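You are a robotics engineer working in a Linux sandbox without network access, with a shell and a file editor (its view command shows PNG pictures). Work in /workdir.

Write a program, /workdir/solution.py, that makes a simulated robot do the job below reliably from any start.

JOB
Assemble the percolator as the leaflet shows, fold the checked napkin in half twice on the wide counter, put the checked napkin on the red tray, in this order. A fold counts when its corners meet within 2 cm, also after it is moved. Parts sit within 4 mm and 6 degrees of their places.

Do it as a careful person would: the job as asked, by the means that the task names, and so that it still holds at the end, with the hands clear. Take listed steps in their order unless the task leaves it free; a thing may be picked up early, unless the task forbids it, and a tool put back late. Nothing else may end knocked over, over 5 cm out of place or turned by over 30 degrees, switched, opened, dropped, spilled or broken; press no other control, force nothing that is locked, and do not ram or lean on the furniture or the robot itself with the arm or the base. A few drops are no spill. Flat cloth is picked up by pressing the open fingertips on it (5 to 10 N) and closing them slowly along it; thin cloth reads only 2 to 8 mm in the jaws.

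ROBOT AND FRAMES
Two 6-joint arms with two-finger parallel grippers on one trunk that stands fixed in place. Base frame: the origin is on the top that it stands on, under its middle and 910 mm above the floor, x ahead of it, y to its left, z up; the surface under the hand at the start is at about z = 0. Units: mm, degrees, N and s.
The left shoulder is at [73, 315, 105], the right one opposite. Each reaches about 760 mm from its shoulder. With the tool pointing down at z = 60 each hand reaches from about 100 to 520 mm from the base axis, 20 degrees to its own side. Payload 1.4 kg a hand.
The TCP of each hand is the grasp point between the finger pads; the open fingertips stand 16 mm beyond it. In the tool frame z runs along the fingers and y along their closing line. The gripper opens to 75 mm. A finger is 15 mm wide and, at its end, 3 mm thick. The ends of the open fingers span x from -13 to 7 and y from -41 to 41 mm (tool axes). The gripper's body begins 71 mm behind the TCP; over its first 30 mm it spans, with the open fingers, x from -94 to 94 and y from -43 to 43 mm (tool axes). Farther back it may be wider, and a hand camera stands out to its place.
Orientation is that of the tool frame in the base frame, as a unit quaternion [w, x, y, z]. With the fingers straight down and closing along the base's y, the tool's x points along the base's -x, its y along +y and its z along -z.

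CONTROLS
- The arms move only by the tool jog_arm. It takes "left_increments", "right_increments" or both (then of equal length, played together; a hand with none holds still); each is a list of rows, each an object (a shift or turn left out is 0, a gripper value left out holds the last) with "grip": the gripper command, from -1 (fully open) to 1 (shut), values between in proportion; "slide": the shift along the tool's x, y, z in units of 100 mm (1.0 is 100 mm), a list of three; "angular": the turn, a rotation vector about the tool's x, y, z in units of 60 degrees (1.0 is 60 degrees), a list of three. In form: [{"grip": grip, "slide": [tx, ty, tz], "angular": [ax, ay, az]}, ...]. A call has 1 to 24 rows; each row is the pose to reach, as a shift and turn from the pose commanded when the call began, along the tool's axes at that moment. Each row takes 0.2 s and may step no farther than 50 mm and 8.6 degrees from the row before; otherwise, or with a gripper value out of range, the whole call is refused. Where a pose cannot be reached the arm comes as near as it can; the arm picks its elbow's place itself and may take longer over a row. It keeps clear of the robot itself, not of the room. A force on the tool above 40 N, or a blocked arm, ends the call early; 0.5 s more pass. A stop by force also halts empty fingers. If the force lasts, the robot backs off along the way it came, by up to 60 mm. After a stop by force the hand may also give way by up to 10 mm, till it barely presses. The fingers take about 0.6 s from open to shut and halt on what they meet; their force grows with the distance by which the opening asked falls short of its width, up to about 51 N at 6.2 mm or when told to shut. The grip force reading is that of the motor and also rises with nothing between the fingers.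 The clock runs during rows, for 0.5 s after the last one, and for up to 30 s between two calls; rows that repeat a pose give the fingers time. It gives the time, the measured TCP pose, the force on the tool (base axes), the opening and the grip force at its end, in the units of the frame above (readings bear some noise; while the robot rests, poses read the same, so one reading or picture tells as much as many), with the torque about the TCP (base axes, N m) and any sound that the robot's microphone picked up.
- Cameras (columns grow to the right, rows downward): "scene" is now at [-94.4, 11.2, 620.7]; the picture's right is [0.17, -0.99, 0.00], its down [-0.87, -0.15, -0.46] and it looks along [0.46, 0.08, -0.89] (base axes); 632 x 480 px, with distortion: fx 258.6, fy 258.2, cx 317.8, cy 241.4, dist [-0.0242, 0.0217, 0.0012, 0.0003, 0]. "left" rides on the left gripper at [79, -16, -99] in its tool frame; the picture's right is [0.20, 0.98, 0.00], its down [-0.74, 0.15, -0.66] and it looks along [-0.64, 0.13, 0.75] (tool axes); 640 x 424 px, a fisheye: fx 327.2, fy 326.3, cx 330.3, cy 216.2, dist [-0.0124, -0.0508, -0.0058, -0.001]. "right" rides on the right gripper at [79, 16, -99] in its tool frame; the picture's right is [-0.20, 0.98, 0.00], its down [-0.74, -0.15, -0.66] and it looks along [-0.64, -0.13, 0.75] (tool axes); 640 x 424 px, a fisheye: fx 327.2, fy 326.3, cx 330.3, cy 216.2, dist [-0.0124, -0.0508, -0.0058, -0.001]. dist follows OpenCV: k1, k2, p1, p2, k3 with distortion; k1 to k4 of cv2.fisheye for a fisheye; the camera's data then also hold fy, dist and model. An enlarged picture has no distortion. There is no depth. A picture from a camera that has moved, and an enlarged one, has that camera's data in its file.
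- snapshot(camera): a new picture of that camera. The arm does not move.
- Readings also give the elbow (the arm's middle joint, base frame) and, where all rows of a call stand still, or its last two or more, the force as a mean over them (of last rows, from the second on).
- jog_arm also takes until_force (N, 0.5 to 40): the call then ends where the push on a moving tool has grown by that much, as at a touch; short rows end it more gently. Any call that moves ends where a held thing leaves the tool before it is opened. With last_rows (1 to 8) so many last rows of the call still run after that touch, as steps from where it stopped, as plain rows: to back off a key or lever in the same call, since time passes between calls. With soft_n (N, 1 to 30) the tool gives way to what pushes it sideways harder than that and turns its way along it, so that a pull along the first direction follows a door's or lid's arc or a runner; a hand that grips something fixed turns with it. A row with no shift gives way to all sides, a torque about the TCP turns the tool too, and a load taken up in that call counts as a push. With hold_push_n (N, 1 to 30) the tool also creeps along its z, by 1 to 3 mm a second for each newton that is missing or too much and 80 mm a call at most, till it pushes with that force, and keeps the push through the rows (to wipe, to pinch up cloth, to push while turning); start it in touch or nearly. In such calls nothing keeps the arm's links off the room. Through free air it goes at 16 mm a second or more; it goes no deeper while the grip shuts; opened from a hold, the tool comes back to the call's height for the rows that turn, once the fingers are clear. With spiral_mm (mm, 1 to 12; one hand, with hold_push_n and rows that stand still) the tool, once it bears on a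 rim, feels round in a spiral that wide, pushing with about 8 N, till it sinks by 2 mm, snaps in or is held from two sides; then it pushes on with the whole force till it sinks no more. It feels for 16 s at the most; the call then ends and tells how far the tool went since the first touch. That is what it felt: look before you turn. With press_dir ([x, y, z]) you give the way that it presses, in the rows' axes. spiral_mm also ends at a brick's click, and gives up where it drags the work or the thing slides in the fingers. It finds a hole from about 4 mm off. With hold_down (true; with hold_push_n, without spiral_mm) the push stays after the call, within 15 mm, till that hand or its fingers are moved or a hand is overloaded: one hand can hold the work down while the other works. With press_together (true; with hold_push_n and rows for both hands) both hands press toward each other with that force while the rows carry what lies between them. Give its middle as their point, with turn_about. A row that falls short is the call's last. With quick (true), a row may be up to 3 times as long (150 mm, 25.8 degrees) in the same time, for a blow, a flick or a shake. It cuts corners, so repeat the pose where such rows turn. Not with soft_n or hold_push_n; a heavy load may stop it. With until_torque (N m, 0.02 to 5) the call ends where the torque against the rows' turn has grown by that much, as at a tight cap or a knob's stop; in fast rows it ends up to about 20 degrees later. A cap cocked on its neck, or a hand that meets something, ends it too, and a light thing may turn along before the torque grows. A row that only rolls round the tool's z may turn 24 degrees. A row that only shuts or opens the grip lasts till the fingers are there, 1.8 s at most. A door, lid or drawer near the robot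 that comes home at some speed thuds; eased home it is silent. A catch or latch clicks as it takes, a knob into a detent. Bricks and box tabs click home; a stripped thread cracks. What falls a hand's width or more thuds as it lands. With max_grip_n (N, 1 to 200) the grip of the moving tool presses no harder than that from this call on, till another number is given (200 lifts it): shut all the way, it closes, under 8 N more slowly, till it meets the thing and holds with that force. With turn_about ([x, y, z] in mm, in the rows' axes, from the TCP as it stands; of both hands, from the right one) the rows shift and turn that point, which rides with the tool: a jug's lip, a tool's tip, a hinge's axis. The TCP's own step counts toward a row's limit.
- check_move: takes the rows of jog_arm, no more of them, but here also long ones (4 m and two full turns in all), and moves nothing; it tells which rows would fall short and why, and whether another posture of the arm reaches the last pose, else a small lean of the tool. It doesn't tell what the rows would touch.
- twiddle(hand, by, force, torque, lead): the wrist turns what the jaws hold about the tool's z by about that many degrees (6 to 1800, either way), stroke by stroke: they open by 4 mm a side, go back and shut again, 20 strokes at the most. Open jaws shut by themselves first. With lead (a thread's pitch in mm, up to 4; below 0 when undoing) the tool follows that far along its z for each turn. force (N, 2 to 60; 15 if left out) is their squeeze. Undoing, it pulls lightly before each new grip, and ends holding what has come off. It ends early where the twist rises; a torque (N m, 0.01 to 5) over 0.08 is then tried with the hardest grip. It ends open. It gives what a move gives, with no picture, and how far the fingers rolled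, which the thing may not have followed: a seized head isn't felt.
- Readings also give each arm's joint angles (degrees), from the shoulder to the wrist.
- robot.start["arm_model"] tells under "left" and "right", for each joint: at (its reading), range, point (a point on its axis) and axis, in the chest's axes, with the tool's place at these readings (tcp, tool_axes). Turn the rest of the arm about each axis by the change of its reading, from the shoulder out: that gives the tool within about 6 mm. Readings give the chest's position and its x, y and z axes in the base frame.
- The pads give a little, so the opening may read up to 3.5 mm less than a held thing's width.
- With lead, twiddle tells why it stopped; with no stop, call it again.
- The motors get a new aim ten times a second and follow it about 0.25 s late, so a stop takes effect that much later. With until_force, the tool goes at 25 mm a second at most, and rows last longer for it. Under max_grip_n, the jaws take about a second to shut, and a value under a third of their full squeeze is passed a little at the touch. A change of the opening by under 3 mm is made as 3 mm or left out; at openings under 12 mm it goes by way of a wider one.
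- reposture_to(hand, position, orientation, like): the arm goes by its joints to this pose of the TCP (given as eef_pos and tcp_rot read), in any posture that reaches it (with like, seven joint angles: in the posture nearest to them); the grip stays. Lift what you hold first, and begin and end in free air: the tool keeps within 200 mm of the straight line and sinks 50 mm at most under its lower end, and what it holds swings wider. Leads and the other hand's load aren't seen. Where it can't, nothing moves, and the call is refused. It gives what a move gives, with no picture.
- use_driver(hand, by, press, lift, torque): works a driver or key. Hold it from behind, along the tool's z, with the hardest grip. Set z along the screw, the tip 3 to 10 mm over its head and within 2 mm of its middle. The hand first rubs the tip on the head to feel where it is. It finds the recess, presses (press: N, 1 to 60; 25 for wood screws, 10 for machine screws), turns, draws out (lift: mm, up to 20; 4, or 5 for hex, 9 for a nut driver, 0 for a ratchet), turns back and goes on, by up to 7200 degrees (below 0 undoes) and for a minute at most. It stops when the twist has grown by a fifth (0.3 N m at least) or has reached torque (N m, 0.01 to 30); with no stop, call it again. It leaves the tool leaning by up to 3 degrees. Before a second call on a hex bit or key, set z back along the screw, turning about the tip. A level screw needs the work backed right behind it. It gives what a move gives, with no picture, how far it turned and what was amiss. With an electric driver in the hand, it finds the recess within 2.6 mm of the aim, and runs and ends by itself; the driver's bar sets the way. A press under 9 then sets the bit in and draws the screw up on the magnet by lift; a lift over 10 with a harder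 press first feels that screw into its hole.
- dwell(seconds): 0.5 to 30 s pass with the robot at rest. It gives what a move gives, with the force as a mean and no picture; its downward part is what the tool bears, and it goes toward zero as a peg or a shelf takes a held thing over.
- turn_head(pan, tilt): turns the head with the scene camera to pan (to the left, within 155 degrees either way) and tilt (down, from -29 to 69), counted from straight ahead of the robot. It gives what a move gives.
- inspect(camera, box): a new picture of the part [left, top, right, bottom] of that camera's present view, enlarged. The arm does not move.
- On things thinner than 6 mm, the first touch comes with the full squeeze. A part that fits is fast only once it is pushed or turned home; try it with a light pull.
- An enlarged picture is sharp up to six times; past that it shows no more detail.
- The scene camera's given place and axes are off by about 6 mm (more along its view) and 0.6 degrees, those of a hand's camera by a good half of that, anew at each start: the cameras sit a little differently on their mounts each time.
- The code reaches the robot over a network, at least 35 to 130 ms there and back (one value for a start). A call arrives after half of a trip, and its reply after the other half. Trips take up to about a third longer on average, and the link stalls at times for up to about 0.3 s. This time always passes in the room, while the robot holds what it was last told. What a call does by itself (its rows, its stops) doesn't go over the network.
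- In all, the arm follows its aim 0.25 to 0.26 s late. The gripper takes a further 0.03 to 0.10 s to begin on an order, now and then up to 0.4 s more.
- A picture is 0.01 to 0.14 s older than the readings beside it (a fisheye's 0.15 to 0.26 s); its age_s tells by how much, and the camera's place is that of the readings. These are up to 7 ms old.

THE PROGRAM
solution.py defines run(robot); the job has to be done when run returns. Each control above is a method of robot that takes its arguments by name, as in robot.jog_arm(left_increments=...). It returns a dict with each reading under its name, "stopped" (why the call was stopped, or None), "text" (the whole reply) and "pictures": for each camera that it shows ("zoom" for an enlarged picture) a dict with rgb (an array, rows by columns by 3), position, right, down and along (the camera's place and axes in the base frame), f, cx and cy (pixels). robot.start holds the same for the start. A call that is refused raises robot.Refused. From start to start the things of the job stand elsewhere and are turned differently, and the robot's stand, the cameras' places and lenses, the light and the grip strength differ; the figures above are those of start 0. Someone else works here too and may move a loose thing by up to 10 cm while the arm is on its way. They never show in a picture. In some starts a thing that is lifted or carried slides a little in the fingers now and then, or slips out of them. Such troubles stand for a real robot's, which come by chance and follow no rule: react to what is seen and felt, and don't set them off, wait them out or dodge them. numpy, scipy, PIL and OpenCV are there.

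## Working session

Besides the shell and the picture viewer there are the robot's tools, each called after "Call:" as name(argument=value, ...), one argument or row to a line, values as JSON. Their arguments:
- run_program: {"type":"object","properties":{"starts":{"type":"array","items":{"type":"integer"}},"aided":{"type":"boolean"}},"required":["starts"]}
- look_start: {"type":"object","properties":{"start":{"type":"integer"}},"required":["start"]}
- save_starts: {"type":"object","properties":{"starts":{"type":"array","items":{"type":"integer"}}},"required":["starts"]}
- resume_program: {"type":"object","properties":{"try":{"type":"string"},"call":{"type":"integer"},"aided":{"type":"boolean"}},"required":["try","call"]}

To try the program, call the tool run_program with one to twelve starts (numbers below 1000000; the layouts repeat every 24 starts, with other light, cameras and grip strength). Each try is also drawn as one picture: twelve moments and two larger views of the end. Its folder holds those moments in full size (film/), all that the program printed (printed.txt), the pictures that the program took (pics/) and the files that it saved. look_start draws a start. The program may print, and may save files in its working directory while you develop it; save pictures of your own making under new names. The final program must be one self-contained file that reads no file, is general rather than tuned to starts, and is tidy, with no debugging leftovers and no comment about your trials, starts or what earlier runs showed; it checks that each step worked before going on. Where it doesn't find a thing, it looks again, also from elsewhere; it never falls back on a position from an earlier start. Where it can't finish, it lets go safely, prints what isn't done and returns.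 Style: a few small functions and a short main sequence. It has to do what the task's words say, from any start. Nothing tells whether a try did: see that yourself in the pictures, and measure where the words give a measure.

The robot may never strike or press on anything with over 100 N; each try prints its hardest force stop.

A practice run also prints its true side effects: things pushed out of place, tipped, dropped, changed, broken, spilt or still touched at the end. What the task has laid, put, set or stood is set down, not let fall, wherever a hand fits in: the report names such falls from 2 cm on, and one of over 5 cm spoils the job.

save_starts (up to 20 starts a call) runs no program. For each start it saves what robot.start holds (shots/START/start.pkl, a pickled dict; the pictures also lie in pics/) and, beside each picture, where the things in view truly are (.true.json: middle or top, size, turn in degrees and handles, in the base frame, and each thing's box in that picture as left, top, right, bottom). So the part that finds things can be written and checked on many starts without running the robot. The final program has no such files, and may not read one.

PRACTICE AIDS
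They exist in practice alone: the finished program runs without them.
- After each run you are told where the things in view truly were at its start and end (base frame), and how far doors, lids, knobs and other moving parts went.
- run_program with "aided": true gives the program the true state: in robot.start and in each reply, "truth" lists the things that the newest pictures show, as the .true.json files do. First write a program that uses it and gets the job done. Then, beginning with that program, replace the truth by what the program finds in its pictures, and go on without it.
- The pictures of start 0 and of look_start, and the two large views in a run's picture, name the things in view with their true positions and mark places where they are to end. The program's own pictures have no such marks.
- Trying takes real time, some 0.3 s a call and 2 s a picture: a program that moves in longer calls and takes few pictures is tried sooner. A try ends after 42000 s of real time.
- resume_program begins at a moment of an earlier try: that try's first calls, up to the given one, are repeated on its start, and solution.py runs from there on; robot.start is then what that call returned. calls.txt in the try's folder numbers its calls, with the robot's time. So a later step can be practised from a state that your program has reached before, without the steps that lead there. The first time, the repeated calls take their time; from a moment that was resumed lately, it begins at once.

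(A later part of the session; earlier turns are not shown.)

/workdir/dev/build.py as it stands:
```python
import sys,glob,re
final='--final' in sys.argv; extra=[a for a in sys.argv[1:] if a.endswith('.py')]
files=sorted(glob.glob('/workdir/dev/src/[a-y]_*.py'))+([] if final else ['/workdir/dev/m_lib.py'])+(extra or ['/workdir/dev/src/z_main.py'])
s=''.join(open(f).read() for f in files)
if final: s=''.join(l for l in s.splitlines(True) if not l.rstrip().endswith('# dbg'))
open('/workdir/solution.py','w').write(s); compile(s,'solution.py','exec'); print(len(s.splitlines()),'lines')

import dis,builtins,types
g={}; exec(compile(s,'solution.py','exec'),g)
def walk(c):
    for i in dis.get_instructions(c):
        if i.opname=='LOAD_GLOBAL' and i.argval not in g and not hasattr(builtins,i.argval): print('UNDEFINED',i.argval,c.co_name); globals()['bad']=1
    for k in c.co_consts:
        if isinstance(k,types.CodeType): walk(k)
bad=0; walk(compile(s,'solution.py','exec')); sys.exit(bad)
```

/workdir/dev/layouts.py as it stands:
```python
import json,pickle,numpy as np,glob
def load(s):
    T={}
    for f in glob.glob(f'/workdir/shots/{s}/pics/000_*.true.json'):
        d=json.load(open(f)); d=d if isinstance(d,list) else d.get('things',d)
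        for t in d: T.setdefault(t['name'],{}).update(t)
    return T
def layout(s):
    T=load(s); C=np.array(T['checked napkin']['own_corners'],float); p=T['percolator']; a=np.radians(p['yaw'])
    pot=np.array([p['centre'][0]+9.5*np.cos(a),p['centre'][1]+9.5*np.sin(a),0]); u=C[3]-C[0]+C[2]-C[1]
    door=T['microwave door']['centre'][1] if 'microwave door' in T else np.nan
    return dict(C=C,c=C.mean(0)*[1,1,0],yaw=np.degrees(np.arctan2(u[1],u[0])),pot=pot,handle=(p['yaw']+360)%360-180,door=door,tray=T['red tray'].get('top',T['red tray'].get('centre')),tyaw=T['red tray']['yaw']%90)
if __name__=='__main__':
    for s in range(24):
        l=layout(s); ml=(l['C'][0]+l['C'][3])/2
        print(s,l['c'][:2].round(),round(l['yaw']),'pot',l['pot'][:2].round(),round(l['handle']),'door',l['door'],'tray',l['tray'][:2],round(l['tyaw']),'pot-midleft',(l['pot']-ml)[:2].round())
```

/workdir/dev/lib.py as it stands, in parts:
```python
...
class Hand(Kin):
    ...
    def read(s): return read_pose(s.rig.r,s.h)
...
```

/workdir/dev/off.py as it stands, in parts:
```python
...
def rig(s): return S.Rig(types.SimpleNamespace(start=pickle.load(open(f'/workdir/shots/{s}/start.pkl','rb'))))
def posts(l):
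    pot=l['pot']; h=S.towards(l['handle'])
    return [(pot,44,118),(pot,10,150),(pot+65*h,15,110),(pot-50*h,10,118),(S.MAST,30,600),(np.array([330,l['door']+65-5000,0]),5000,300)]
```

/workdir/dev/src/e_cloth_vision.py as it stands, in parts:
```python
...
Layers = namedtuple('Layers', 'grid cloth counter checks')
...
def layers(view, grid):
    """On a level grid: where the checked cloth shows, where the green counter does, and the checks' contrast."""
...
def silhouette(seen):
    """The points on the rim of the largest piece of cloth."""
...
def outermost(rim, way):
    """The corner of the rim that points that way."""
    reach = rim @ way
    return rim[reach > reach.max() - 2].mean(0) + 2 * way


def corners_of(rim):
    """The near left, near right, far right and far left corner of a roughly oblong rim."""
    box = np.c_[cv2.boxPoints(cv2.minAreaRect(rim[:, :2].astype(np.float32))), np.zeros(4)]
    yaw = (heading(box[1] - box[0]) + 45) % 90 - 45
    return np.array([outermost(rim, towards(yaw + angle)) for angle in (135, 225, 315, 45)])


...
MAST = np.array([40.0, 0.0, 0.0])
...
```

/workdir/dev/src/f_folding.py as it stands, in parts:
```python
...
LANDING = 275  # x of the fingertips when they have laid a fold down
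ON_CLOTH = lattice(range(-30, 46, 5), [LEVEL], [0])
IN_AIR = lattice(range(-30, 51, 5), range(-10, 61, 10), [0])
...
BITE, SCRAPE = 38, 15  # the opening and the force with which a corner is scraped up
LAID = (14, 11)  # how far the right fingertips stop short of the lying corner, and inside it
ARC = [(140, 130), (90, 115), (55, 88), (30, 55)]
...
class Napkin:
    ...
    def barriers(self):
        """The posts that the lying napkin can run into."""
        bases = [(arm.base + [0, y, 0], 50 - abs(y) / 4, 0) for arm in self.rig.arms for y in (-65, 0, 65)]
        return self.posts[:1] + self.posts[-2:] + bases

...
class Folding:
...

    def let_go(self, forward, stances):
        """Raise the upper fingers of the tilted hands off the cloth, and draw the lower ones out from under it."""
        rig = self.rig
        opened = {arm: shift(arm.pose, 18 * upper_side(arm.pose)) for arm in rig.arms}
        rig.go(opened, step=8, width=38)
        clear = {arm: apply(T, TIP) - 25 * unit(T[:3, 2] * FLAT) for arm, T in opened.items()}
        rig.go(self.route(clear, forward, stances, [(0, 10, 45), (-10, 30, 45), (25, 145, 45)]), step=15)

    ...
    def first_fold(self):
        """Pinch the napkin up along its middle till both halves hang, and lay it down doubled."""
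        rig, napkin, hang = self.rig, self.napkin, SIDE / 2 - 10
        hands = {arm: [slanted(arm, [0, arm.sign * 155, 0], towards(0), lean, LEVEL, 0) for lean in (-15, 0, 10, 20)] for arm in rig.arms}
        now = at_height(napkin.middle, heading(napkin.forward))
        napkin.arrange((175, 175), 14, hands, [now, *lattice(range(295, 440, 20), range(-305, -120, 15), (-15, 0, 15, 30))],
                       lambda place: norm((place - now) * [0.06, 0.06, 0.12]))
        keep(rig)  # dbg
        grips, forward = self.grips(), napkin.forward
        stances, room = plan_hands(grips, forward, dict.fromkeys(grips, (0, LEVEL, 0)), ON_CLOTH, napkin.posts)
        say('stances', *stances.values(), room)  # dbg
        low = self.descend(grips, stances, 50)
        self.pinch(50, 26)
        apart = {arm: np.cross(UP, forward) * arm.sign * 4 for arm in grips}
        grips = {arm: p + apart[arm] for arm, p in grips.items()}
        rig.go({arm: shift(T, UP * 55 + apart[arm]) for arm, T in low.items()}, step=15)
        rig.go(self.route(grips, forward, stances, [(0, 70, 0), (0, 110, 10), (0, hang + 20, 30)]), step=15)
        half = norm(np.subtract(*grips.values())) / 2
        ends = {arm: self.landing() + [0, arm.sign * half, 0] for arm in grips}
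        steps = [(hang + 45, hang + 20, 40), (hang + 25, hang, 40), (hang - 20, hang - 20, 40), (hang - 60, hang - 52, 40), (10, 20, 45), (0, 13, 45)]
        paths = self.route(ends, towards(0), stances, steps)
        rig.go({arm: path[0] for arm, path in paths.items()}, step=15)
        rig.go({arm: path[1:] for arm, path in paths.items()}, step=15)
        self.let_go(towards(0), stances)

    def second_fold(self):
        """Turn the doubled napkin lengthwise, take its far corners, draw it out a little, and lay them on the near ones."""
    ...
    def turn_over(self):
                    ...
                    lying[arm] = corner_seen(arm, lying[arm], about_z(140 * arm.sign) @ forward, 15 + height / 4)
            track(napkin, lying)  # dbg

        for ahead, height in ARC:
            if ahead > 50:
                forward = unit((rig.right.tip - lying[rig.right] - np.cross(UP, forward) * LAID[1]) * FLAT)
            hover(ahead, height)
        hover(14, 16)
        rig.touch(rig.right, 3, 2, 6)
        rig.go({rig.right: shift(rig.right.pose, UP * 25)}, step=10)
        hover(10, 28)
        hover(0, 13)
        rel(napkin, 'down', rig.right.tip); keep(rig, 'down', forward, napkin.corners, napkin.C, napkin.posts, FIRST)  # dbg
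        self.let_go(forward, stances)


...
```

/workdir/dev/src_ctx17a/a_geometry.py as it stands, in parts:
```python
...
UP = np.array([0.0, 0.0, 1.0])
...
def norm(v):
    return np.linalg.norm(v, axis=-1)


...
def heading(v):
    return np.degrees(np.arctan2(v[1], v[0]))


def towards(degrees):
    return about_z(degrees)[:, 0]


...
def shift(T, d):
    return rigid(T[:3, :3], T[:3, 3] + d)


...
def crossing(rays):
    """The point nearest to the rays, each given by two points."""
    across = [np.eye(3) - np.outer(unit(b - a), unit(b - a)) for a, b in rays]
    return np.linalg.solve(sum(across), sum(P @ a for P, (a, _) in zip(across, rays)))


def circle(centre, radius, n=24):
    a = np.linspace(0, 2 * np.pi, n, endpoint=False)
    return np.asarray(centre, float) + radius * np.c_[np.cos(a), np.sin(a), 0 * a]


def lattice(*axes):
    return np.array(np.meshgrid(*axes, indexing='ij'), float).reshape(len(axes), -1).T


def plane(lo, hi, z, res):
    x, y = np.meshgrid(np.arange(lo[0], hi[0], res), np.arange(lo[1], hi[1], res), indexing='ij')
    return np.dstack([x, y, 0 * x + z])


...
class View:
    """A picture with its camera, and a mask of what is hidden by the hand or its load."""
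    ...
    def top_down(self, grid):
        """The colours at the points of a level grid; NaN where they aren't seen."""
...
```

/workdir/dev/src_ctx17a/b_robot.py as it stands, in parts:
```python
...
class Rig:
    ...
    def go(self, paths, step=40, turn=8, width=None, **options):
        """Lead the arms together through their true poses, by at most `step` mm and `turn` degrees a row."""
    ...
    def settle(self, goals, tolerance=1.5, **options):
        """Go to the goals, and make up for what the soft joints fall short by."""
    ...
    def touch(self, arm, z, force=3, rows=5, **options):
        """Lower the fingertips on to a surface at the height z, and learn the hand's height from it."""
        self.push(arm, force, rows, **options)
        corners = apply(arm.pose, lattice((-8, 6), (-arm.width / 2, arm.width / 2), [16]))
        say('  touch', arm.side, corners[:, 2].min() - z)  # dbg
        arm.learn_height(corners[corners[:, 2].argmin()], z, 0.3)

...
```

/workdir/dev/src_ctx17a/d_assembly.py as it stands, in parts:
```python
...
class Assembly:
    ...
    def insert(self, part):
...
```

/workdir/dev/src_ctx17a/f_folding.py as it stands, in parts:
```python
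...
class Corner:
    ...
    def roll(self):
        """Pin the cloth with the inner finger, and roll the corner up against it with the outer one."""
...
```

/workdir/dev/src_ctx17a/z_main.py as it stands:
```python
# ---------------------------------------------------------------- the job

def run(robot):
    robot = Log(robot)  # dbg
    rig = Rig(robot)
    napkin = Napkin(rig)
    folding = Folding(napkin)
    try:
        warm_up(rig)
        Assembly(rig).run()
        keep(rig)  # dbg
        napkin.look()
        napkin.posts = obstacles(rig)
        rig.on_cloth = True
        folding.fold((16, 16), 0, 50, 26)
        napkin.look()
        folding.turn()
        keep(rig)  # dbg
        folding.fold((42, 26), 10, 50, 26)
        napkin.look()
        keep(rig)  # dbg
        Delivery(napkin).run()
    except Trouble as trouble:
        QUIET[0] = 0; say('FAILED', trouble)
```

```bash
cd /workdir && cat dev/src/e_cloth_vision.py dev/src/g_delivery.py dev/m_k26.py dev/m_k25.py
```

```text
# ---------------------------------------------------------------- seeing the napkin

Layers = namedtuple('Layers', 'grid cloth counter checks')


def disk(radius):
    return cv2.getStructuringElement(cv2.MORPH_ELLIPSE, (2 * round(radius) + 1,) * 2)


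def layers(view, grid):
    """On a level grid: where the checked cloth shows, where the green counter does, and the checks' contrast."""
    res = grid[1, 0, 0] - grid[0, 0, 0]
    image = view.top_down(grid)
    seen = np.isfinite(image).all(-1)
    r, g, b = np.moveaxis(np.nan_to_num(image) + 4, -1, 0)
    counter, yellow = (r < 0.7 * g) & (b < 1.1 * g) & seen, (g - b) / (g + b)
    dots = (yellow > 0.2) & (r > 0.9 * g) & (r < 1.7 * g) & (g > 50) & seen
    level = blur(g * dots, 20 / res) / (blur(dots, 20 / res) + 1e-6)
    cloth = (cv2.dilate(dots.astype(np.uint8), disk(12 / res)) > 0) & ~counter & (g > 0.7 * level) & seen
    share = blur(cloth, 12 / res) + 1e-6
    checks = (yellow - blur(yellow * cloth, 12 / res) / share) * cloth
    return Layers(grid, cloth, counter, checks / np.sqrt(blur(checks ** 2, 12 / res) / share + 1e-3))


COUNTER = plane((90, -480), (640, 90), 1, 2)


def overview(rig, grid):
    """The layers as the scene camera shows them, with the hands out of its way."""
    rig.park()
    view = rig.scene(grid[[0, -1], 0, 0], grid[0, [0, -1], 1])
    cv2.imwrite(f's{rig.robot.n:03d}_look.jpg', cv2.resize(view.rgb[..., ::-1].astype(np.uint8), (632, 480)))  # dbg
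    return layers(view, grid)


def calibrate(arm, reference, sigma=0.5):
    """Match the hand camera's picture of the napkin to the scene camera's, and learn the arm's errors from it."""
    view, move = arm.look(), np.zeros(6)
    start, H = view.pose, arm.sensitivity(view.eye)
    prior = np.linalg.inv(H @ (arm.cov + DRIFT) @ H.T + np.diag([1, 1, 1, .005, .005, .005]) ** 2)
    for scale in np.repeat((7, 4, 2, 1), 5):
        seen, rays = layers(view, reference.grid), reference.grid - view.eye
        known, both = (seen.cloth | seen.counter) & (reference.cloth | reference.counter), seen.cloth & reference.cloth
        terms = [(3 * seen.cloth, 3 * reference.cloth, known), (seen.checks, reference.checks, both)]
        A, b = prior.copy(), -prior @ move
        for mine, theirs, mask in terms[:2 if scale <= 2 else 1]:
            mine, theirs = (blur(image * mask, scale) / (blur(mask, scale) + 1e-3) for image in (mine, theirs))
            (gx, gy), error, d = np.array(np.gradient((mine + theirs) / 2, 2))[:, mask], (mine - theirs)[mask], rays[mask]
            slope = np.c_[gx, gy, -(gx * d[:, 0] + gy * d[:, 1]) / d[:, 2]]
            J = np.c_[slope, np.cross(d, slope)]
            weighted = J.T * 0.5 / scale ** 2 / ((norm(d) / 200) ** 2 + 0.5) / (1 + (error / 0.7) ** 2)
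            A, b = A + weighted @ J, b + weighted @ error
        move = move + np.linalg.solve(A, b)
        view.pose = nudge(start, move)
    match = np.corrcoef(seen.checks[both], reference.checks[both])[0, 1] if both.sum() > 200 else 0
    fits = match > 0.65 or match > 0.25 and np.mean((seen.cloth == reference.cloth)[known]) > 0.9
    if not fits or match < .6: say('cal', arm.side[0], (move * [1, 1, 1, 57, 57, 57]).round(), match, np.mean((seen.cloth == reference.cloth)[known]))  # dbg
    if fits:
        arm.learn(start[:3, 3], move, np.array([1, 1, 1, .01, .01, .01]) * sigma)
    return fits


def warm_up(rig):
    """Learn the left arm's errors from two looks at the napkin."""
    arm = rig.left
    for hand in rig.arms:
        rig.rise(hand, 200)
    reference = overview(rig, COUNTER)
    poses = [tips_at(p, arm.bearing(p) + roll, 10) for p, roll in (([300, -60, 0], 15), ([330, -20, 0], -15))]
    rig.go({arm: arm.swing(arm.raised(poses[0], 260))}, width=75)
    for T in poses:
        rig.go({arm: arm.raised(T, 170)})
        if not arm.mount.any():
            arm.find_mount()
        calibrate(arm, reference)
    rig.rise(arm, 250)


def silhouette(seen):
    """The points on the rim of the largest piece of cloth."""
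    mask = cv2.morphologyEx(seen.cloth.astype(np.uint8), cv2.MORPH_OPEN, disk(1))
    rims = cv2.findContours(mask, cv2.RETR_EXTERNAL, cv2.CHAIN_APPROX_NONE)[0]
    rim = max(rims, key=cv2.contourArea, default=[])
    if len(rim) < 150:
        raise Trouble('the napkin is not in sight')
    return seen.grid[rim[:, 0, 1], rim[:, 0, 0]] * FLAT


def outermost(rim, way):
    """The corner of the rim that points that way."""
    reach = rim @ way
    return rim[reach > reach.max() - 2].mean(0) + 2 * way


def corners_of(rim):
    """The near left, near right, far right and far left corner of a roughly oblong rim."""
    box = np.c_[cv2.boxPoints(cv2.minAreaRect(rim[:, :2].astype(np.float32))), np.zeros(4)]
    yaw = (heading(box[1] - box[0]) + 45) % 90 - 45
    return np.array([outermost(rim, towards(yaw + angle)) for angle in (135, 225, 315, 45)])


def corner_seen(arm, near, way, within):
    """Where the hand's camera shows the corner that is expected near that place, and at its height."""
    seen = layers(arm.look(), plane(near - 70, near + 70, near[2] + 1, 0.5))
    corner = outermost(silhouette(seen), way) + UP * near[2]
    if norm(corner - near) > within or np.mean(seen.counter[norm(seen.grid - corner - way * 4) < 8]) < 0.5:
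        raise Trouble('the napkin is not where it was seen')
    return corner


MAST = np.array([40.0, 0.0, 0.0])


def obstacles(rig):
    """Posts (place, radius, top) that stand for the pot, its knob, handle and spout, the mast and the microwave."""
    pot, view = find_pot(rig, LID)
    ways = circle([0, 0, 0], 1, 72)
    ring = view.top_down(np.array([pot + r * ways + UP * z for r, z in ((55, 100), (65, 100), (75, 95), (75, 80))])) + 4
    black = (ring.max(-1) < 0.6 * np.nanmedian(ring.max(-1))) & (ring[..., 0] > 0.5 * ring[..., 1])
    handle = ways[np.argmax(black.mean(0) + 0.2 * ways @ unit(pot - view.eye))]
    grid = plane((200, -700), (600, -350), 0, 2)
    red, green, _ = np.moveaxis(np.nan_to_num(rig.scene((200, 600), (-700, -350)).top_down(grid)), -1, 0)
    level = np.log(blur(np.maximum(green - red, 0), 1) + 8)
    front = grid[0, 3 + np.clip(level[:, 6:] - level[:, :-6], 0, 1).mean(0).argmax(), 1]
    return [(pot, 44, 118), (pot, 10, 150), (pot + 65 * handle, 15, 110), (pot - 50 * handle, 10, 118),
            (MAST, 30, 600), (np.array([330, front + 45 - 5000, 0]), 5000, 300)]


# ---------------------------------------------------------------- the way to the tray

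HALF = 90  # half the side of the twice folded napkin
POSES = np.stack(np.meshgrid(np.arange(100, 500, 10), np.arange(-300, 300, 10), np.arange(-30, 140, 6), indexing='ij'), -1)
STEPS = lattice(*[(-1, 0, 1)] * 3).astype(int)


def tightness(room):
    return 1 + (np.maximum(25 - room, 0) / 8) ** 2


def pull_cost(poses, tray, posts, base):
    """How bad it is to pull the napkin straight ahead from these poses on to the tray."""
    angle, places = np.radians(poses[..., 2]), poses * FLAT
    ways = np.stack([np.cos(angle), np.sin(angle), 0 * angle], -1)
    ahead, aside = np.sum((tray[:3, 3] - places) * ways, -1), np.cross(ways, tray[:3, 3] - places)[..., 2]
    rooms = [oblong_room(poses + ways * ahead[..., None] * f, (HALF, HALF), posts) for f in np.linspace(0, 1, 10)]
    cramped = np.maximum(195 - norm(places + ways * HALF / 2 - base), 0) + np.maximum(15 - off_tray(tray, places + ways * (HALF + 20)), 0)
    return 2 * np.abs(ahead) / 10 * np.mean(tightness(np.array(rooms)), 0) + (aside / 8) ** 2 + cramped + 1e3 * ((ahead < 0) | (poses[..., 2] > 100))


def plan_lane(pose, tray, posts, base):
    """The poses (x, y, heading) through which the napkin slides to where it is best pulled on to the tray."""
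    square = lattice(*[np.linspace(-TRAY_HALF, TRAY_HALF, 9)] * 2, [0])
    rim = [(p, -10, 0) for p in apply(tray, square[np.abs(square).max(1) == TRAY_HALF])]
    costs, stop = tightness(oblong_room(POSES, (HALF, HALF), posts + rim)), pull_cost(POSES, tray, posts, base)
    to_go, lengths = stop, 0.5 * norm(STEPS)
    for _ in range(90):
        to_go = np.minimum(stop, costs + grey_erosion(to_go, structure=-lengths.reshape(3, 3, 3), mode='nearest'))
    index, path = np.unravel_index(norm(POSES - pose).argmin(), stop.shape), [pose]
    while to_go[index] < stop[index] - 4 * (len(path) == 1):
        options = np.clip(index + STEPS, 0, np.array(stop.shape) - 1)
        index = tuple(options[np.argmin(to_go[tuple(options.T)] + lengths)])
        path.append(POSES[index])
    return uniform_filter1d(np.array(path + path[-1:] * 2, float), 5, axis=0, mode='nearest') if path[1:] else []


class Delivery:
    """Takes the folded napkin to the tray. It stays lying all the way, as its layers would slip if it hung."""

    def __init__(self, napkin):
        self.rig, self.napkin = napkin.rig, napkin
        self.heading, self.tray = 0, None  # the way that the second crease faces

    def look(self, near):
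        """Find the napkin, and which of its sides is the second crease."""
        self.napkin.look(near)
        self.heading += (heading(self.napkin.forward) - self.heading + 45) % 90 - 45

    def stage(self):
        """Slide the napkin round the pot, crease first, till it lies before the tray."""
        rig, napkin = self.rig, self.napkin
        posts = napkin.barriers
        for _ in range(10):
            pose = at_height(napkin.middle, self.heading)
            path = plan_lane(pose, self.tray, posts, rig.left.base)
            if len(path) < 5:
                return
            arm = rig.right if pose[1] < -120 else rig.left
            reach = np.maximum(norm((path - pose) * FLAT) / 170, (path[:, 1] + 170) / 100 * (arm is rig.right))
            path = path[np.maximum.accumulate(reach) < 1]
            say('lane', pose.round(), path[-1].round(), oblong_room(path, (HALF, HALF), posts).min())  # dbg
            napkin.slide(arm, napkin.middle, [motion(napkin.middle, (step - pose) * FLAT, step[2] - pose[2]) for step in path])
            self.heading += 0.85 * (path[-1, 2] - pose[2])
            self.look(path[-1] * FLAT)
        raise Trouble('the napkin does not get to the tray')

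    def pull(self):
        """Pin the napkin behind its crease, roll the crease up against that finger, and draw it over the tray's rim."""
        rig, napkin, arm, way = self.rig, self.napkin, self.rig.left, towards(self.heading)
        pin = napkin.edge(napkin.middle, way) - way * 42
        move = (self.tray[:3, 3] - napkin.middle) * FLAT
        napkin.approach(arm, pin + way * OPENING / 2, self.heading + np.array([-90, 90]),
                        [rigid(p=way * d + UP * 35) for d in (-30, 50, 130)], OPENING)
        close(arm, 'g')  # dbg
        rows = [jog_row(inv(arm.pose) @ shift(arm.pose, way * (max(width, 8) - OPENING) / 2), width)
                for width in (*range(OPENING, 12, -4), 0, 0, 0)]
        try:
            rig.jog({arm: rows}, hold_push_n=PRESS, press_dir=downward(arm))
        except Trouble:
            rig.jaws(arm, 0, 0)
        say('rolled', arm.width); close(arm, 'g')  # dbg
        if arm.width > 1:
            held = arm.pose
            rig.go({arm: shift(held, UP * 40)}, step=10)
            moves = [way * (move @ way) * f for f in (0.1, 0.3, 0.5, 0.7)] + [move]
            rig.go({arm: [arm.raised(shift(held, d), 35) for d in moves]}, step=8)
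            rig.go({arm: arm.raised(shift(held, move), TRAY_FLOOR + 10)}, step=8)
            shot(rig, 'x'); close(arm, 'g')  # dbg
        rig.jaws(arm, 20, 40, 60)
        rig.rise(arm, 200)
        self.look(self.tray[:3, 3] * FLAT)

    def tidy(self):
        """Slide the napkin clear of the tray's rim."""
        napkin = self.napkin
        for _ in range(3):
            say('tidy', off_tray(self.tray, napkin.rim).max())  # dbg
            if off_tray(self.tray, napkin.rim).max() < -12:
                return
            move = (self.tray[:3, 3] - napkin.middle) * FLAT
            angle = (heading(self.tray[:3, 0]) - self.heading + 45) % 90 - 45
            napkin.slide(self.rig.left, at_height(napkin.middle, TRAY_FLOOR),
                         [motion(napkin.middle, move * f, angle * f) for f in np.linspace(0.2, 1, 5)])
            self.look(self.tray[:3, 3] * FLAT)

    def run(self):
        self.look(self.napkin.middle)
        self.tray = find_tray(self.rig.scene((110, 620), (90, 640), (0, 20)))
        self.stage()
        self.pull()
        self.tidy()


def run(robot):
    if robot.start['t'] > 1: rig = resume(robot); napkin = Napkin(rig); quiet(napkin.look); napkin.posts = posts(rig)
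    else: rig, napkin = setup(robot)
    rig.on_cloth = True; F = Folding(napkin)
    def pic(tag): m = napkin.middle; cv2.imwrite(f's999_{tag}.jpg', cv2.resize(rig.scene(m[0] + np.array([-130, 130]), m[1] + np.array([-150, 150])).rgb[..., ::-1].astype(np.uint8), (632, 480)))
    try:
        if napkin.sides.min() > 250: F.first_fold(); napkin.look()
        if napkin.sides.max() > 250: F.second_fold(); napkin.look(); pic('z')
        keep(rig)
    except Trouble as t: say('FAILED', t)
def run(robot):
    if robot.start['t'] > 1: rig = resume(robot); napkin = Napkin(rig); quiet(napkin.look); napkin.posts = posts(rig)
    else: rig, napkin = setup(robot)
    rig.on_cloth = True; F = Folding(napkin)
    def pic(tag): m = napkin.middle; cv2.imwrite(f's999_{tag}.jpg', cv2.resize(rig.scene(m[0] + np.array([-130, 130]), m[1] + np.array([-150, 150])).rgb[..., ::-1].astype(np.uint8), (632, 480)))
    try:
        if napkin.sides.min() > 250: F.first_fold(); napkin.look()
        if napkin.sides.max() > 250: F.second_fold(); napkin.look(); pic('z')
        keep(rig); Delivery(napkin).run(); pic('y')
    except Trouble as t: say('FAILED', t)
```

```bash
cd /workdir && cat dev/m_lib.py dev/src/a_geometry.py; cat /tmp/t.py; cat lg2.sh
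```

```text
def nap(rig):
    t = [t for t in rig.robot.truth if t['name'] == 'checked napkin']
    return (np.array(t[0]['own_corners']), {k: v for k, v in t[0].items() if k not in ('name', 'own_corners', 'box')}) if t else (None, None)
def start_no(): return int(os.getcwd().split('start')[-1].split('_')[0])
def variant(): return start_no() // 24
def shot(rig, tag, full=False):
    v = rig.scene((110, 600), (-460, 60)); C, t = nap(rig)
    if tag != 'x': cv2.imwrite(f's{rig.robot.n:03d}_{tag}.jpg', cv2.resize(v.rgb[..., ::-1].astype(np.uint8), (632, 480)))
    if C is not None and tag == 'look': say(tag, str(C.astype(int).tolist()).replace(' ', ''), norm(C - np.roll(C, -1, 0)).round(), norm(C[:2] - C[2:]).round(), 'z', t['top_z'], '#', rig.robot.n)
    return v
def hand(arm, tag):
    cv2.imwrite(f's{arm.rig.robot.n:03d}_{tag}.jpg', arm.look().rgb[..., ::-1].astype(np.uint8))
def keep(rig, *more):
    pickle.dump(([(a.offsets, a.bias, a.mount, a.cov) for a in rig.arms], dict(rig.robot.start)), open(f'/workdir/dev/cal_{start_no()}.pkl', 'wb'))
    if more: pickle.dump(more[1:], open(f'/workdir/dev/{more[0]}_{start_no()}.pkl', 'wb'))
def resume(robot):
    cal, start = pickle.load(open(f'/workdir/dev/cal_{start_no()}.pkl', 'rb')); log = Log(robot); now = log.start; log.start = start; rig = Rig(log)
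    for a, c in zip(rig.arms, cal): a.offsets, a.bias, a.mount, a.cov = c; a.update(now)
    return rig
def close(arm, tag):
    v = arm.look(apply(arm.pose, lattice((-30, 50), (-60, 60), (-10, 20)))); cv2.imwrite(f's{arm.rig.robot.n:03d}_{tag}.jpg', cv2.resize(v.rgb[..., ::-1].astype(np.uint8), (632, 480)))
def run_no(): return int(os.path.basename(os.getcwd().split('_start')[0]))
def report(N):
    C, t = nap(N.rig)
    if C is None: say('look', N.middle[:2].round(), N.sides.round(), '#', N.rig.robot.n); return
    D = norm(C[:, None] - C); f = N.forward; rel = (C - C.mean(0)) @ np.c_[f, np.cross(UP, f)]
    say('look', N.middle[:2].round(), round(heading(f)), N.sides.round(), 'gaps', *[round(d) for d in D[np.triu_indices(4, 1)] if d < 200], str(rel.round().astype(int).tolist()).replace(' ', '') if D.max() < 200 else str(np.round((C[np.argsort(C[:, 2])[::-1]][[0]] * 0 + C[[2, 3] if D[1, 2] < 200 else [1, 3]] - C[[1, 0] if D[1, 2] < 200 else [0, 2]]) @ np.c_[f, np.cross(UP, f)]).astype(int).tolist()).replace(' ', '') * int(np.sort(D[0])[1] < 200), 'z', round(t['top_z']), '#', N.rig.robot.n)
    return C
def setup(robot):
    global LID
    rig = Rig(Log(robot)); warm_up(rig); napkin = Napkin(rig); napkin.look()
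    LID, keepit = POT, LID; napkin.posts = obstacles(rig); LID = keepit
    return rig, napkin
def quiet(f, *a):
    QUIET[0] = 1
    try: return f(*a)
    finally: QUIET[0] = 0
def tent(N):
    rig = N.rig; [hand(a, 't') for a in rig.arms]; C = nap(rig)[0]
    if C is None or N.C is None: return
    second = N.sides[1] < 250; pairs = [(rig.right, 3, 2), (rig.right, 0, 1)] if second else [(rig.right, 1, 2), (rig.left, 0, 3)]
    say('tent', *[f'{norm(C[j] - a.tip):.0f}-{norm(C[i] - a.tip):.0f}' for a, i, j in pairs], 'z', *[round(a.tip[2]) for a in rig.arms], '#', rig.robot.n)
def laid(N):
    rig = N.rig; close(rig.right, 'q'); C = nap(rig)[0]
    if C is not None and N.sides[1] < 250: say('laid', C.mean(0)[:2].round(), str((C - C.mean(0))[:, :2].round().astype(int).tolist()).replace(' ', ''), *[a.tip.round() for a in rig.arms])
def hung(N):
    rig = N.rig
    if N.sides[1] > 250: return
    hand(rig.right, 'h'); C = nap(rig)[0]
    if C is not None: say('hung', str((C - rig.right.tip).round().astype(int).tolist()).replace(' ', ''), round(rig.left.tip[2]))
def posts(rig):
    global LID
    if start_no() in (3, 29, 42): return obstacles(rig)
    LID, keepit = POT, LID; p = obstacles(rig); LID = keepit; return p

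def rel(N, tag, *pts):
    rig = N.rig; C = nap(rig)[0]
    if C is None or N.C is None: return
    f = N.forward; M = np.c_[-f, np.cross(UP, f), UP]
    say(tag, str(((C[[0, 3, 1, 2]] - N.C[0]) @ M).round().astype(int).tolist()).replace(' ', ''), *[((p - N.corners[2]) @ M).round().astype(int) for p in pts], '#', rig.robot.n)
FIRST = {}
def lengths(N, lying, f):
    rig = N.rig; m = np.mean(list(lying.values()), 0) + f * 85; v = rig.scene(m[0] + np.array([-130, 130]), m[1] + np.array([-150, 150]))
    cv2.imwrite(f's{rig.robot.n:03d}_l.jpg', cv2.resize(v.rgb[..., ::-1].astype(np.uint8), (632, 480)))
    N.rim = silhouette(layers(v, plane(m - 150, m + 150, 1, 1))); left = np.cross(UP, f)
    say('len', *[round((N.edge(m + left * a.sign * 50, f) - p) @ f) for a, p in lying.items()], round((N.edge(m, f) - N.edge(m, -f)) @ f))
LOG = []

def ints(v): return str(np.round(v).astype(int).tolist()).replace(' ', '')
def mapped(N): return nap(N.rig)[0] + FIRST['map']
def in_tool(N):
    FIRST['tool'] = apply(inv(N.rig.right.pose), mapped(N)[[0, 3]]); return FIRST['tool']
def track(N, lying):
    rig = N.rig
    for arm in rig.arms:
        v = arm.look(); im = np.ascontiguousarray(v.rgb[..., ::-1].astype(np.uint8))
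        for p in lying.values(): cv2.circle(im, tuple(int(u) for u in v.pixels(p)), 4, (0, 0, 255), -1)
        cv2.imwrite(f's{rig.robot.n:03d}_{arm.side[0].upper()}.jpg', im)
    if rig.robot.truth:
        C = mapped(N); d = lying[rig.left] - lying[rig.right]
        say('trk', ints(rig.right.tip), 'D', ints(apply(inv(rig.right.pose), C[0])), 'N', ints(C[2][:2]), 'err', ints((lying[rig.right] - C[2])[:2]), 'L', ints(lying[rig.left][:2]), round(norm(d)), round(heading(d) - 90))
"""Assemble the percolator, fold the checked napkin twice and lay it on the red tray."""
import os, pickle  # dbg
import re
from collections import namedtuple
from contextlib import suppress

import cv2
import numpy as np
from scipy.ndimage import grey_erosion, uniform_filter1d
from scipy.spatial.transform import Rotation

UP = np.array([0.0, 0.0, 1.0])
FLAT = np.array([1.0, 1.0, 0.0])


class Trouble(Exception):
    """A step went wrong in a way that may be worth another attempt."""


def attempt(step, *arguments, tries):
    """Do a step, beginning it anew after trouble."""
    for left in reversed(range(tries)):
        try:
            return step(*arguments)
        except Trouble as trouble:
            say('TROUBLE', step.__name__, trouble)  # dbg
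            if not left:
                raise
            print(f'Trying again: {trouble}')


QUIET = [0]  # dbg
def say(*a):  # dbg
    with np.printoptions(precision=1, suppress=True, linewidth=200), open('asm.txt' if QUIET[0] else 'out.txt', 'a') as f:  # dbg
        print(' '.join(' '.join(f'{x:.2f}' if isinstance(x, (float, np.floating)) else str(x) for x in a).split()), file=f)  # dbg
# ---------------------------------------------------------------- geometry

def rigid(R=np.eye(3), p=(0, 0, 0)):
    T = np.eye(4)
    T[:3, :3], T[:3, 3] = R, p
    return T


def inv(T):
    return rigid(T[:3, :3].T, -T[:3, :3].T @ T[:3, 3])


def apply(T, points):
    return np.asarray(points, float) @ T[:3, :3].T + T[:3, 3]


def rotvec(v):
    return Rotation.from_rotvec(v).as_matrix()


def turn_of(R):
    return Rotation.from_matrix(R).as_rotvec()


def about_z(degrees):
    return rotvec(UP * np.radians(degrees))


def norm(v):
    return np.linalg.norm(v, axis=-1)


def unit(v):
    return np.asarray(v, float) / np.linalg.norm(v)


def heading(v):
    return np.degrees(np.arctan2(v[1], v[0]))


def towards(degrees):
    return about_z(degrees)[:, 0]


def at_height(p, z):
    return np.array([p[0], p[1], z], float)


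def shift(T, d):
    return rigid(T[:3, :3], T[:3, 3] + d)


def gap(A, B):
    """Shift and turn (base axes) that lead from pose A to pose B."""
    return np.r_[B[:3, 3] - A[:3, 3], turn_of(B[:3, :3] @ A[:3, :3].T)]


def nudge(T, d):
    return rigid(rotvec(d[3:]) @ T[:3, :3], T[:3, 3] + d[:3])


def line(A, B, step):
    d = gap(A, B)
    n = int(norm(d[:3]) / step) + 1
    return [nudge(A, d * (i + 1) / n) for i in range(n)]


def crossing(rays):
    """The point nearest to the rays, each given by two points."""
    across = [np.eye(3) - np.outer(unit(b - a), unit(b - a)) for a, b in rays]
    return np.linalg.solve(sum(across), sum(P @ a for P, (a, _) in zip(across, rays)))


def circle(centre, radius, n=24):
    a = np.linspace(0, 2 * np.pi, n, endpoint=False)
    return np.asarray(centre, float) + radius * np.c_[np.cos(a), np.sin(a), 0 * a]


def lattice(*axes):
    return np.array(np.meshgrid(*axes, indexing='ij'), float).reshape(len(axes), -1).T


def plane(lo, hi, z, res):
    x, y = np.meshgrid(np.arange(lo[0], hi[0], res), np.arange(lo[1], hi[1], res), indexing='ij')
    return np.dstack([x, y, 0 * x + z])


TIP = np.array([-3.0, 0.0, 16.0])  # between the fingertips, in the tool frame


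def tips_at(p, yaw, lean=0):
    """Tool pose with the fingertips at p, pointing down but leaning towards yaw."""
    R = Rotation.from_euler('ZY', [yaw, 180 - lean], degrees=True).as_matrix()
    return rigid(R, np.asarray(p, float) - R @ TIP)


def tilted(T, way, degrees):
    """The tool pose T, turned about its fingertips so that it points more that way."""
    R = rotvec(np.cross(way, UP) * np.radians(degrees)) @ T[:3, :3]
    return rigid(R, apply(T, TIP) - R @ TIP)


# ---------------------------------------------------------------- pictures

def sample(image, uv):
    """The image's values at the pixels uv; NaN outside it."""
    uv = np.asarray(uv, np.float32)
    return cv2.remap(image, uv[..., 0], uv[..., 1], cv2.INTER_LINEAR,
                     borderMode=cv2.BORDER_CONSTANT, borderValue=(np.nan,) * 4)


def blur(image, sigma):
    return cv2.GaussianBlur(image.astype(np.float32), (0, 0), sigma)


class View:
    """A picture with its camera, and a mask of what is hidden by the hand or its load."""

    def __init__(self, picture):
        self.rgb = picture['rgb'].astype(np.float32)
        self.hidden = np.zeros(self.rgb.shape[:2], np.uint8)
        self.f = np.array([picture['f'], picture.get('fy', picture['f'])])
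        self.centre = np.array([picture['cx'], picture['cy']])
        self.model, self.k = picture.get('model'), picture.get('dist')
        axes = np.array([picture['right'], picture['down'], picture['along']]).T
        self.pose = rigid(Rotation.from_matrix(axes).as_matrix(), picture['position'])

    @property
    def eye(self):
        return self.pose[:3, 3]

    def pixels(self, points):
        c, k = (np.asarray(points, float) - self.eye) @ self.pose[:3, :3], self.k
        if self.model == 'fisheye':
            r = np.hypot(c[..., 0], c[..., 1]) + 1e-9
            t = np.arctan2(r, c[..., 2])
            xy = c[..., :2] * (t * np.polyval([*k[::-1], 1], np.minimum(t, 1.3) ** 2) / r)[..., None]
        else:
            xy = c[..., :2] / np.maximum(c[..., 2:], 1e-3)
            if self.model == 'radial':
                r2 = np.sum(xy * xy, -1, keepdims=True)
                p = np.array([k[3], k[2]])
                xy = xy * (np.polyval([k[4], k[1], k[0], 1], r2) + 2 * (xy @ p)[..., None]) + p * r2
        return xy * self.f + self.centre

    def box(self, points):
        """The part of the picture that holds these points."""
        uv, size = self.pixels(points), np.array(self.rgb.shape[1::-1])
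        lo = np.clip(uv.min(0), 0, size - 60)
        return [int(u) for u in (*lo, *np.clip(uv.max(0), lo + 60, size))]

    def hide(self, points):
        hull = cv2.convexHull(np.clip(self.pixels(points), -3000, 3000).astype(np.int32))
        cv2.fillConvexPoly(self.hidden, hull, 1)

    def top_down(self, grid):
        """The colours at the points of a level grid; NaN where they aren't seen."""
        image = sample(np.where(self.hidden[..., None] > 0, np.float32('nan'), self.rgb), self.pixels(grid))
        d = grid - self.eye
        image[(-d[..., 2] < 0.25 * norm(d)) | (d @ self.pose[:3, 2] < 0.45 * norm(d))] = np.nan
        return image


import sys,json,glob; sys.path.insert(0,'/workdir/dev')
from off import *
from multiprocessing import Pool
def P(l):
    f=l['door']+20; return posts(l)[:4]+[(S.MAST,30,600),(np.array([330,f-5000,0]),5000,300),(np.array([295,f-20,0]),70,300)]
def one(s):
    l=layout(s); R=rig(s); ps=P(l); N=S.Napkin(R); N.posts=ps; bar=N.barriers+[ps[4]]
    hands={arm:[(lean,S.slanted(arm,[0,arm.sign*155,0],S.towards(0),lean,-1,0)) for lean in (-25,-15,0,10,20)] for arm in R.arms}
    now=S.at_height(l['c'],l['yaw'])
    def rooms(place):
        T=S.rigid(S.about_z(place[2]),place*S.FLAT)
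        return [max((round(min(arm.clearance(T@p,ps)[0],22)),-abs(k),k) for k,p in poses)[::2] for arm,poses in hands.items()]
    def worth(place):
        r=min(S.oblong_room(place,(175,175),bar)+20,22); c=S.norm((place-now)*[.06,.06,.5])
        if r<0: return -99
        return min(r,*[x[0] for x in rooms(place)])-c
    g=max([now+d for d in S.lattice(range(-120,21,20),range(-75,46,15),(0,-10,10))],key=worth)
    return f'{s} {now.round().astype(int)} {rooms(now)} > {(g-now).round().astype(int)} {rooms(g)}'
print('\n'.join(Pool(4).map(one,(1,7,20,23))))
#!/bin/bash
V='^mount|left the tool|^approach|^touch|^lane|^slid|gaps z|^level|^pinch|^cal'"$X" ./lg.sh "$@" | sed -E 's/\.([] ])/\1/g; s/\[ /[/g'
```

```bash
cd /workdir && cp -r dev/src dev/src_ctx18a && python3 - <<'E'
import re
p='dev/src/e_cloth_vision.py'; s=open(p).read()
s=s.replace("Layers = namedtuple('Layers', 'grid cloth counter checks')","Layers = namedtuple('Layers', 'grid shown cloth counter checks')")
s=s.replace('''"""On a level grid: where the checked cloth shows, where the green counter does, and the checks' contrast."""''','''"""On a level grid: where anything shows, the checked cloth and the green counter, and the checks' contrast."""''')
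s=s.replace("return Layers(grid, cloth, counter,","return Layers(grid, seen, cloth, counter,")
s=s.replace("COUNTER = plane((90, -480), (640, 90), 1, 2)","COUNTER = plane((60, -540), (660, 100), 1, 2)")
s=s.replace('''    """The near left, near right, far right and far left corner of a roughly oblong rim."""
    box = np.c_[cv2.boxPoints(cv2.minAreaRect(rim[:, :2].astype(np.float32))), np.zeros(4)]
    yaw = (heading(box[1] - box[0]) + 45) % 90 - 45
    return np.array([outermost(rim, towards(yaw + angle)) for angle in (135, 225, 315, 45)])
''','''    """Where the sides of a roughly oblong rim meet: near left, near right, far right and far left."""
    points = rim[:, :2].astype(np.float32)
    box = cv2.boxPoints(cv2.minAreaRect(points))
    yaw, sides = (heading(box[1] - box[0]) + 45) % 90 - 45, []
    for angle in (90, 180, 270, 0, 90):
        reach = rim @ towards(yaw + angle)
        dx, dy, x, y = cv2.fitLine(points[reach > reach.max() - 25], cv2.DIST_WELSCH, 3, 0.01, 0.01)[:, 0]
        sides.append(np.array([[x, y, 0], [x + dx, y + dy, 0]]))
    return np.array([crossing(pair) for pair in zip(sides, sides[1:])])
''')
s=s.replace("np.mean(seen.counter[norm(seen.grid - corner - way * 4) < 8]) < 0.5","np.mean((seen.shown & ~seen.cloth)[norm(seen.grid - corner - way * 4) < 8]) < 0.5")
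s=s.replace("(MAST, 30, 600), (np.array([330, front + 45 - 5000, 0]), 5000, 300)]","(MAST, 30, 600), (np.array([330, front - 5000, 0]), 5000, 300), (np.array([295, front - 20, 0]), 70, 300)]")
s=s.replace("the mast and the microwave.","the mast, the microwave and its handle.")
open(p,'w').write(s)
p='dev/src/f_folding.py'; s=open(p).read()
s=s.replace("LAID = (14, 11)","LAID = (26, 3)")
s=s.replace("self.posts[:1] + self.posts[-2:] + bases","self.posts[:1] + self.posts[-3:] + bases")
s=s.replace("for lean in (-15, 0, 10, 20)] for arm","for lean in (-25, -15, 0, 10, 20)] for arm")
s=s.replace('''[now, *lattice(range(295, 440, 20), range(-305, -120, 15), (-15, 0, 15, 30))],
                       lambda place: norm((place - now) * [0.06, 0.06, 0.12]))''','''now + lattice(range(-120, 21, 20), range(-75, 46, 15), (0, -10, 10)),
                       lambda place: norm((place - now) * [0.06, 0.06, 0.5]))''')
s=s.replace("ON_CLOTH = lattice(range(-30, 46, 5)","ON_CLOTH = lattice(range(-30, 26, 5)")
s=s.replace('''        rig.go({arm: path[1:] for arm, path in paths.items()}, step=15)
        self.let_go''','''        rig.go({arm: path[1:] for arm, path in paths.items()}, step=15)
        self.touch_down()
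        rig.settle({arm: path[-1] for arm, path in paths.items()}, 2.5, step=10)
        self.let_go''')
s=s.replace('''    def let_go(self, forward, stances):''','''    def touch_down(self):
        """Feel for the lying cloth, as the hands' heights are not known well where they lay it down."""
        for arm in self.rig.arms:
            self.rig.touch(arm, 3, 2, 6)

    def let_go(self, forward, stances):''')
s=s.replace('''        rig.touch(rig.right, 3, 2, 6)
        rig.go({rig.right: shift(rig.right.pose, UP * 25)}, step=10)
''','''        self.touch_down()
        rig.go({arm: shift(arm.pose, UP * 25) for arm in arms}, step=10)
''')
open(p,'w').write(s)
E
ls runs/103*113/pics | tail -8; ls runs | tail -30 | tr '\n' ' '; head -30 dev/off.py; nproc
```

```text
389_zoom.json
389_zoom.png
393_left.json
393_left.png
431_zoom.json
431_zoom.png
432_zoom.json
432_zoom.png
104_start2 104_start23 104_start7 104_start8 105_start2 106_start7 107_start113 108_start113 109_start113 110_start113 111_start113 112_start113 113_start113 114_start113 115_start113 116_start113 117_start113 118_start113 119_start113 120_start113 121_start113 122_start113 123_start1 124_start113 125_start113 126_start2 127_start113 128_start113 129_start113 130_start113 import sys,pickle,types,importlib.util; sys.path.insert(0,'/workdir/dev')
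import numpy as np
from layouts import layout
spec=importlib.util.spec_from_file_location('S','/workdir/solution.py'); S=importlib.util.module_from_spec(spec); spec.loader.exec_module(S)
def rig(s): return S.Rig(types.SimpleNamespace(start=pickle.load(open(f'/workdir/shots/{s}/start.pkl','rb'))))
def posts(l):
    pot=l['pot']; h=S.towards(l['handle'])
    return [(pot,44,118),(pot,10,150),(pot+65*h,15,110),(pot-50*h,10,118),(S.MAST,30,600),(np.array([330,l['door']+65-5000,0]),5000,300)]
2
```

```bash
cd /workdir && python3 dev/build.py dev/m_k26.py && cat > /tmp/u.py <<'E'
import sys,json,glob,os,cv2; sys.path.insert(0,'/workdir/dev')
from off import *
def load(f):
    j=json.load(open(f[:-4]+'.json')); j['rgb']=cv2.imread(f)[...,::-1]; return S.View(j)
def old(rim):
    box = np.c_[cv2.boxPoints(cv2.minAreaRect(rim[:, :2].astype(np.float32))), np.zeros(4)]
    yaw = (S.heading(box[1] - box[0]) + 45) % 90 - 45
    return np.array([S.outermost(rim, S.towards(yaw + angle)) for angle in (135, 225, 315, 45)])
for d in sorted(glob.glob('/workdir/runs/10[34]_*')+glob.glob('/workdir/runs/12[28]_*')):
    for l in sorted(glob.glob(d+'/s*_look.jpg')):
        n=int(os.path.basename(l)[1:4])
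        fs=[f for k in (n,n+1,n-1) for f in glob.glob(d+f'/pics/{k:03d}_zoom.png')]
        if not fs: continue
        try:
            rim=S.silhouette(S.layers(load(fs[0]),S.COUNTER)); a,b=old(rim),S.corners_of(rim)
        except Exception as e: print(d[-12:],n,e); continue
        if S.norm(a-b).max()>8: print(d[-12:],n,S.norm(a-b).round().astype(int),S.norm(b-np.roll(b,1,0)).round().astype(int))
E
python3 /tmp/u.py
```

```text
1631 lines
s/103_start1 4 [10  5  7  9] [337 334 338 334]
s/103_start1 257 [ 7 10 10  6] [169 182 180 157]
s/103_start1 347 [73 15  2  3] [204 145 170 132]
103_start113 4 [12  5  7  6] [343 344 349 348]
103_start113 247 [2 2 9 1] [168 169 181 174]
103_start113 388 the napkin is not in sight
/103_start14 4 [10  6  3 10] [341 337 342 337]
/103_start14 180 [ 9 10  5  2] [156 336 161 349]
/103_start14 425 the napkin is not in sight
s/103_start2 4 [11  5  7  9] [336 337 340 335]
s/103_start2 403 the napkin is not in sight
/103_start23 4 [12  5  4  8] [336 335 338 336]
/103_start23 368 [58  2 10  3] [202 218 160 164]
s/103_start7 4 [10  6  2 15] [332 328 334 331]
s/103_start7 117 [12  5  2 10] [329 325 331 327]
s/104_start0 4 [10  6  8  8] [332 332 334 332]
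s/104_start2 4 [11  5  7  9] [336 337 340 335]
/104_start23 4 [12  5  4  8] [336 335 338 336]
s/104_start7 4 [10  6  2 15] [332 328 334 331]
s/104_start8 4 [12  4  7 17] [339 340 343 341]
```

```bash
cd /workdir && cat >> /tmp/u.py <<'E'
ims=[]
for d,n in (('103_start113',4),('103_start14',180),('103_start1',257)):
    f=[f for k in (n,n+1,n-1) for f in glob.glob(f'/workdir/runs/{d}/pics/{k:03d}_zoom.png')][0]; v=load(f)
    rim=S.silhouette(S.layers(v,S.COUNTER)); im=np.ascontiguousarray(np.nan_to_num(v.top_down(S.plane((60,-540),(660,100),1,1)))[...,::-1].astype(np.uint8))
    for pts,c,r in ((rim,(255,0,0),0),(old(rim),(0,0,255),3),(S.corners_of(rim),(255,0,255),3)):
        for p in pts: cv2.circle(im,(int(p[1]+540),int(p[0]-60)),r,c,-1)
    ims.append(im[::-1,::-1])
cv2.imwrite('/workdir/pics/m.png',np.hstack(ims))
E
python3 /tmp/u.py >/dev/null
```

```text
(no output)
```

View /workdir/pics/m.png

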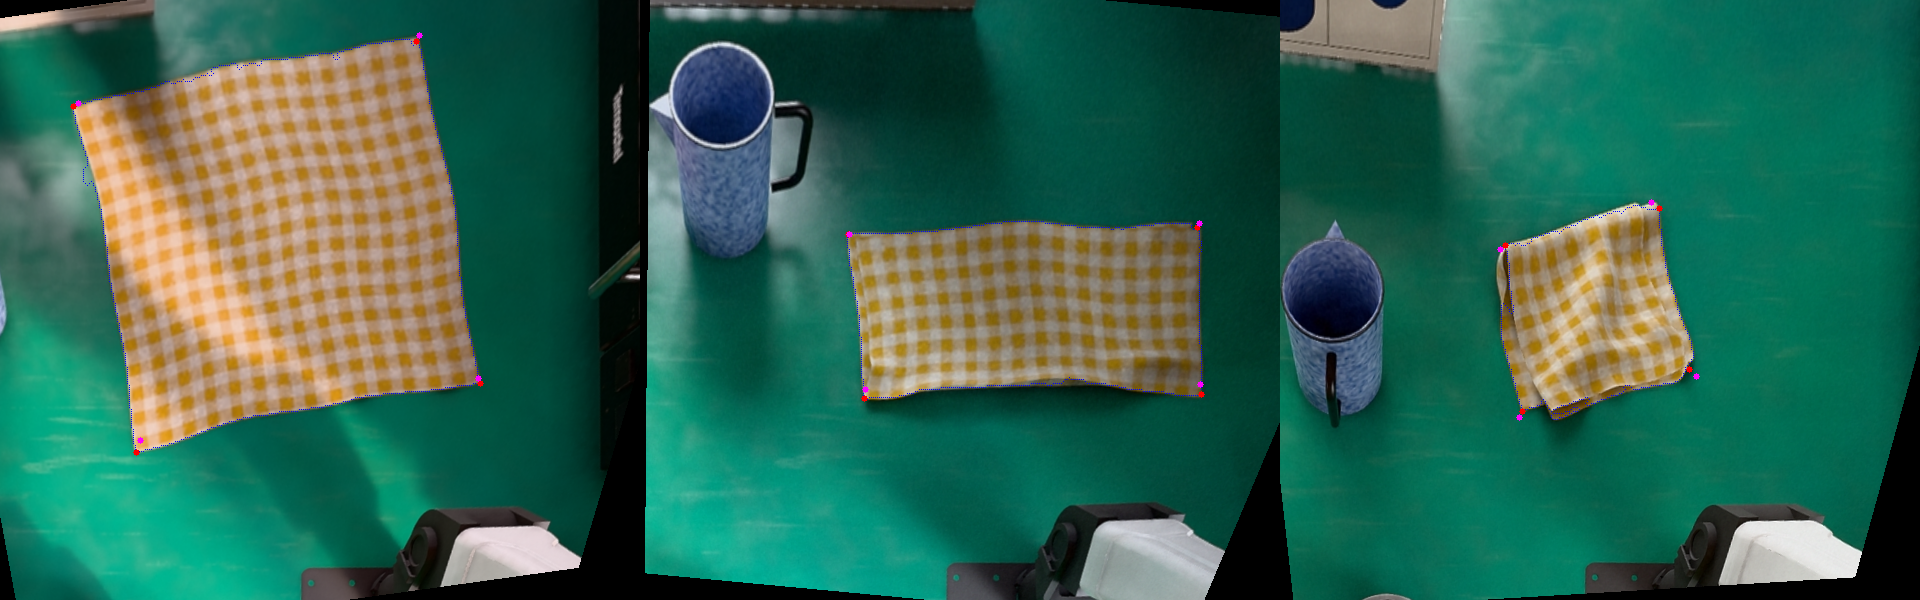

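```bash
cd /workdir && python3 - <<'E'
p='dev/src/e_cloth_vision.py'; s=open(p).read()
s=s.replace('''    """Where the sides of a roughly oblong rim meet: near left, near right, far right and far left."""''','''    """The near left, near right, far right and far left corner of an oblong rim; a hidden one is where its sides meet."""''')
s=s.replace('''    return np.array([crossing(pair) for pair in zip(sides, sides[1:])])
''','''    ways = [towards(yaw + angle) for angle in (135, 225, 315, 45)]
    pairs = [(outermost(rim, way), crossing(sides[i:i + 2])) for i, way in enumerate(ways)]
    return np.array([met if (met - shown) @ way > 11 else shown for (shown, met), way in zip(pairs, ways)])
''')
open(p,'w').write(s)
E
python3 dev/build.py dev/m_k26.py
```

```text
1633 lines
```

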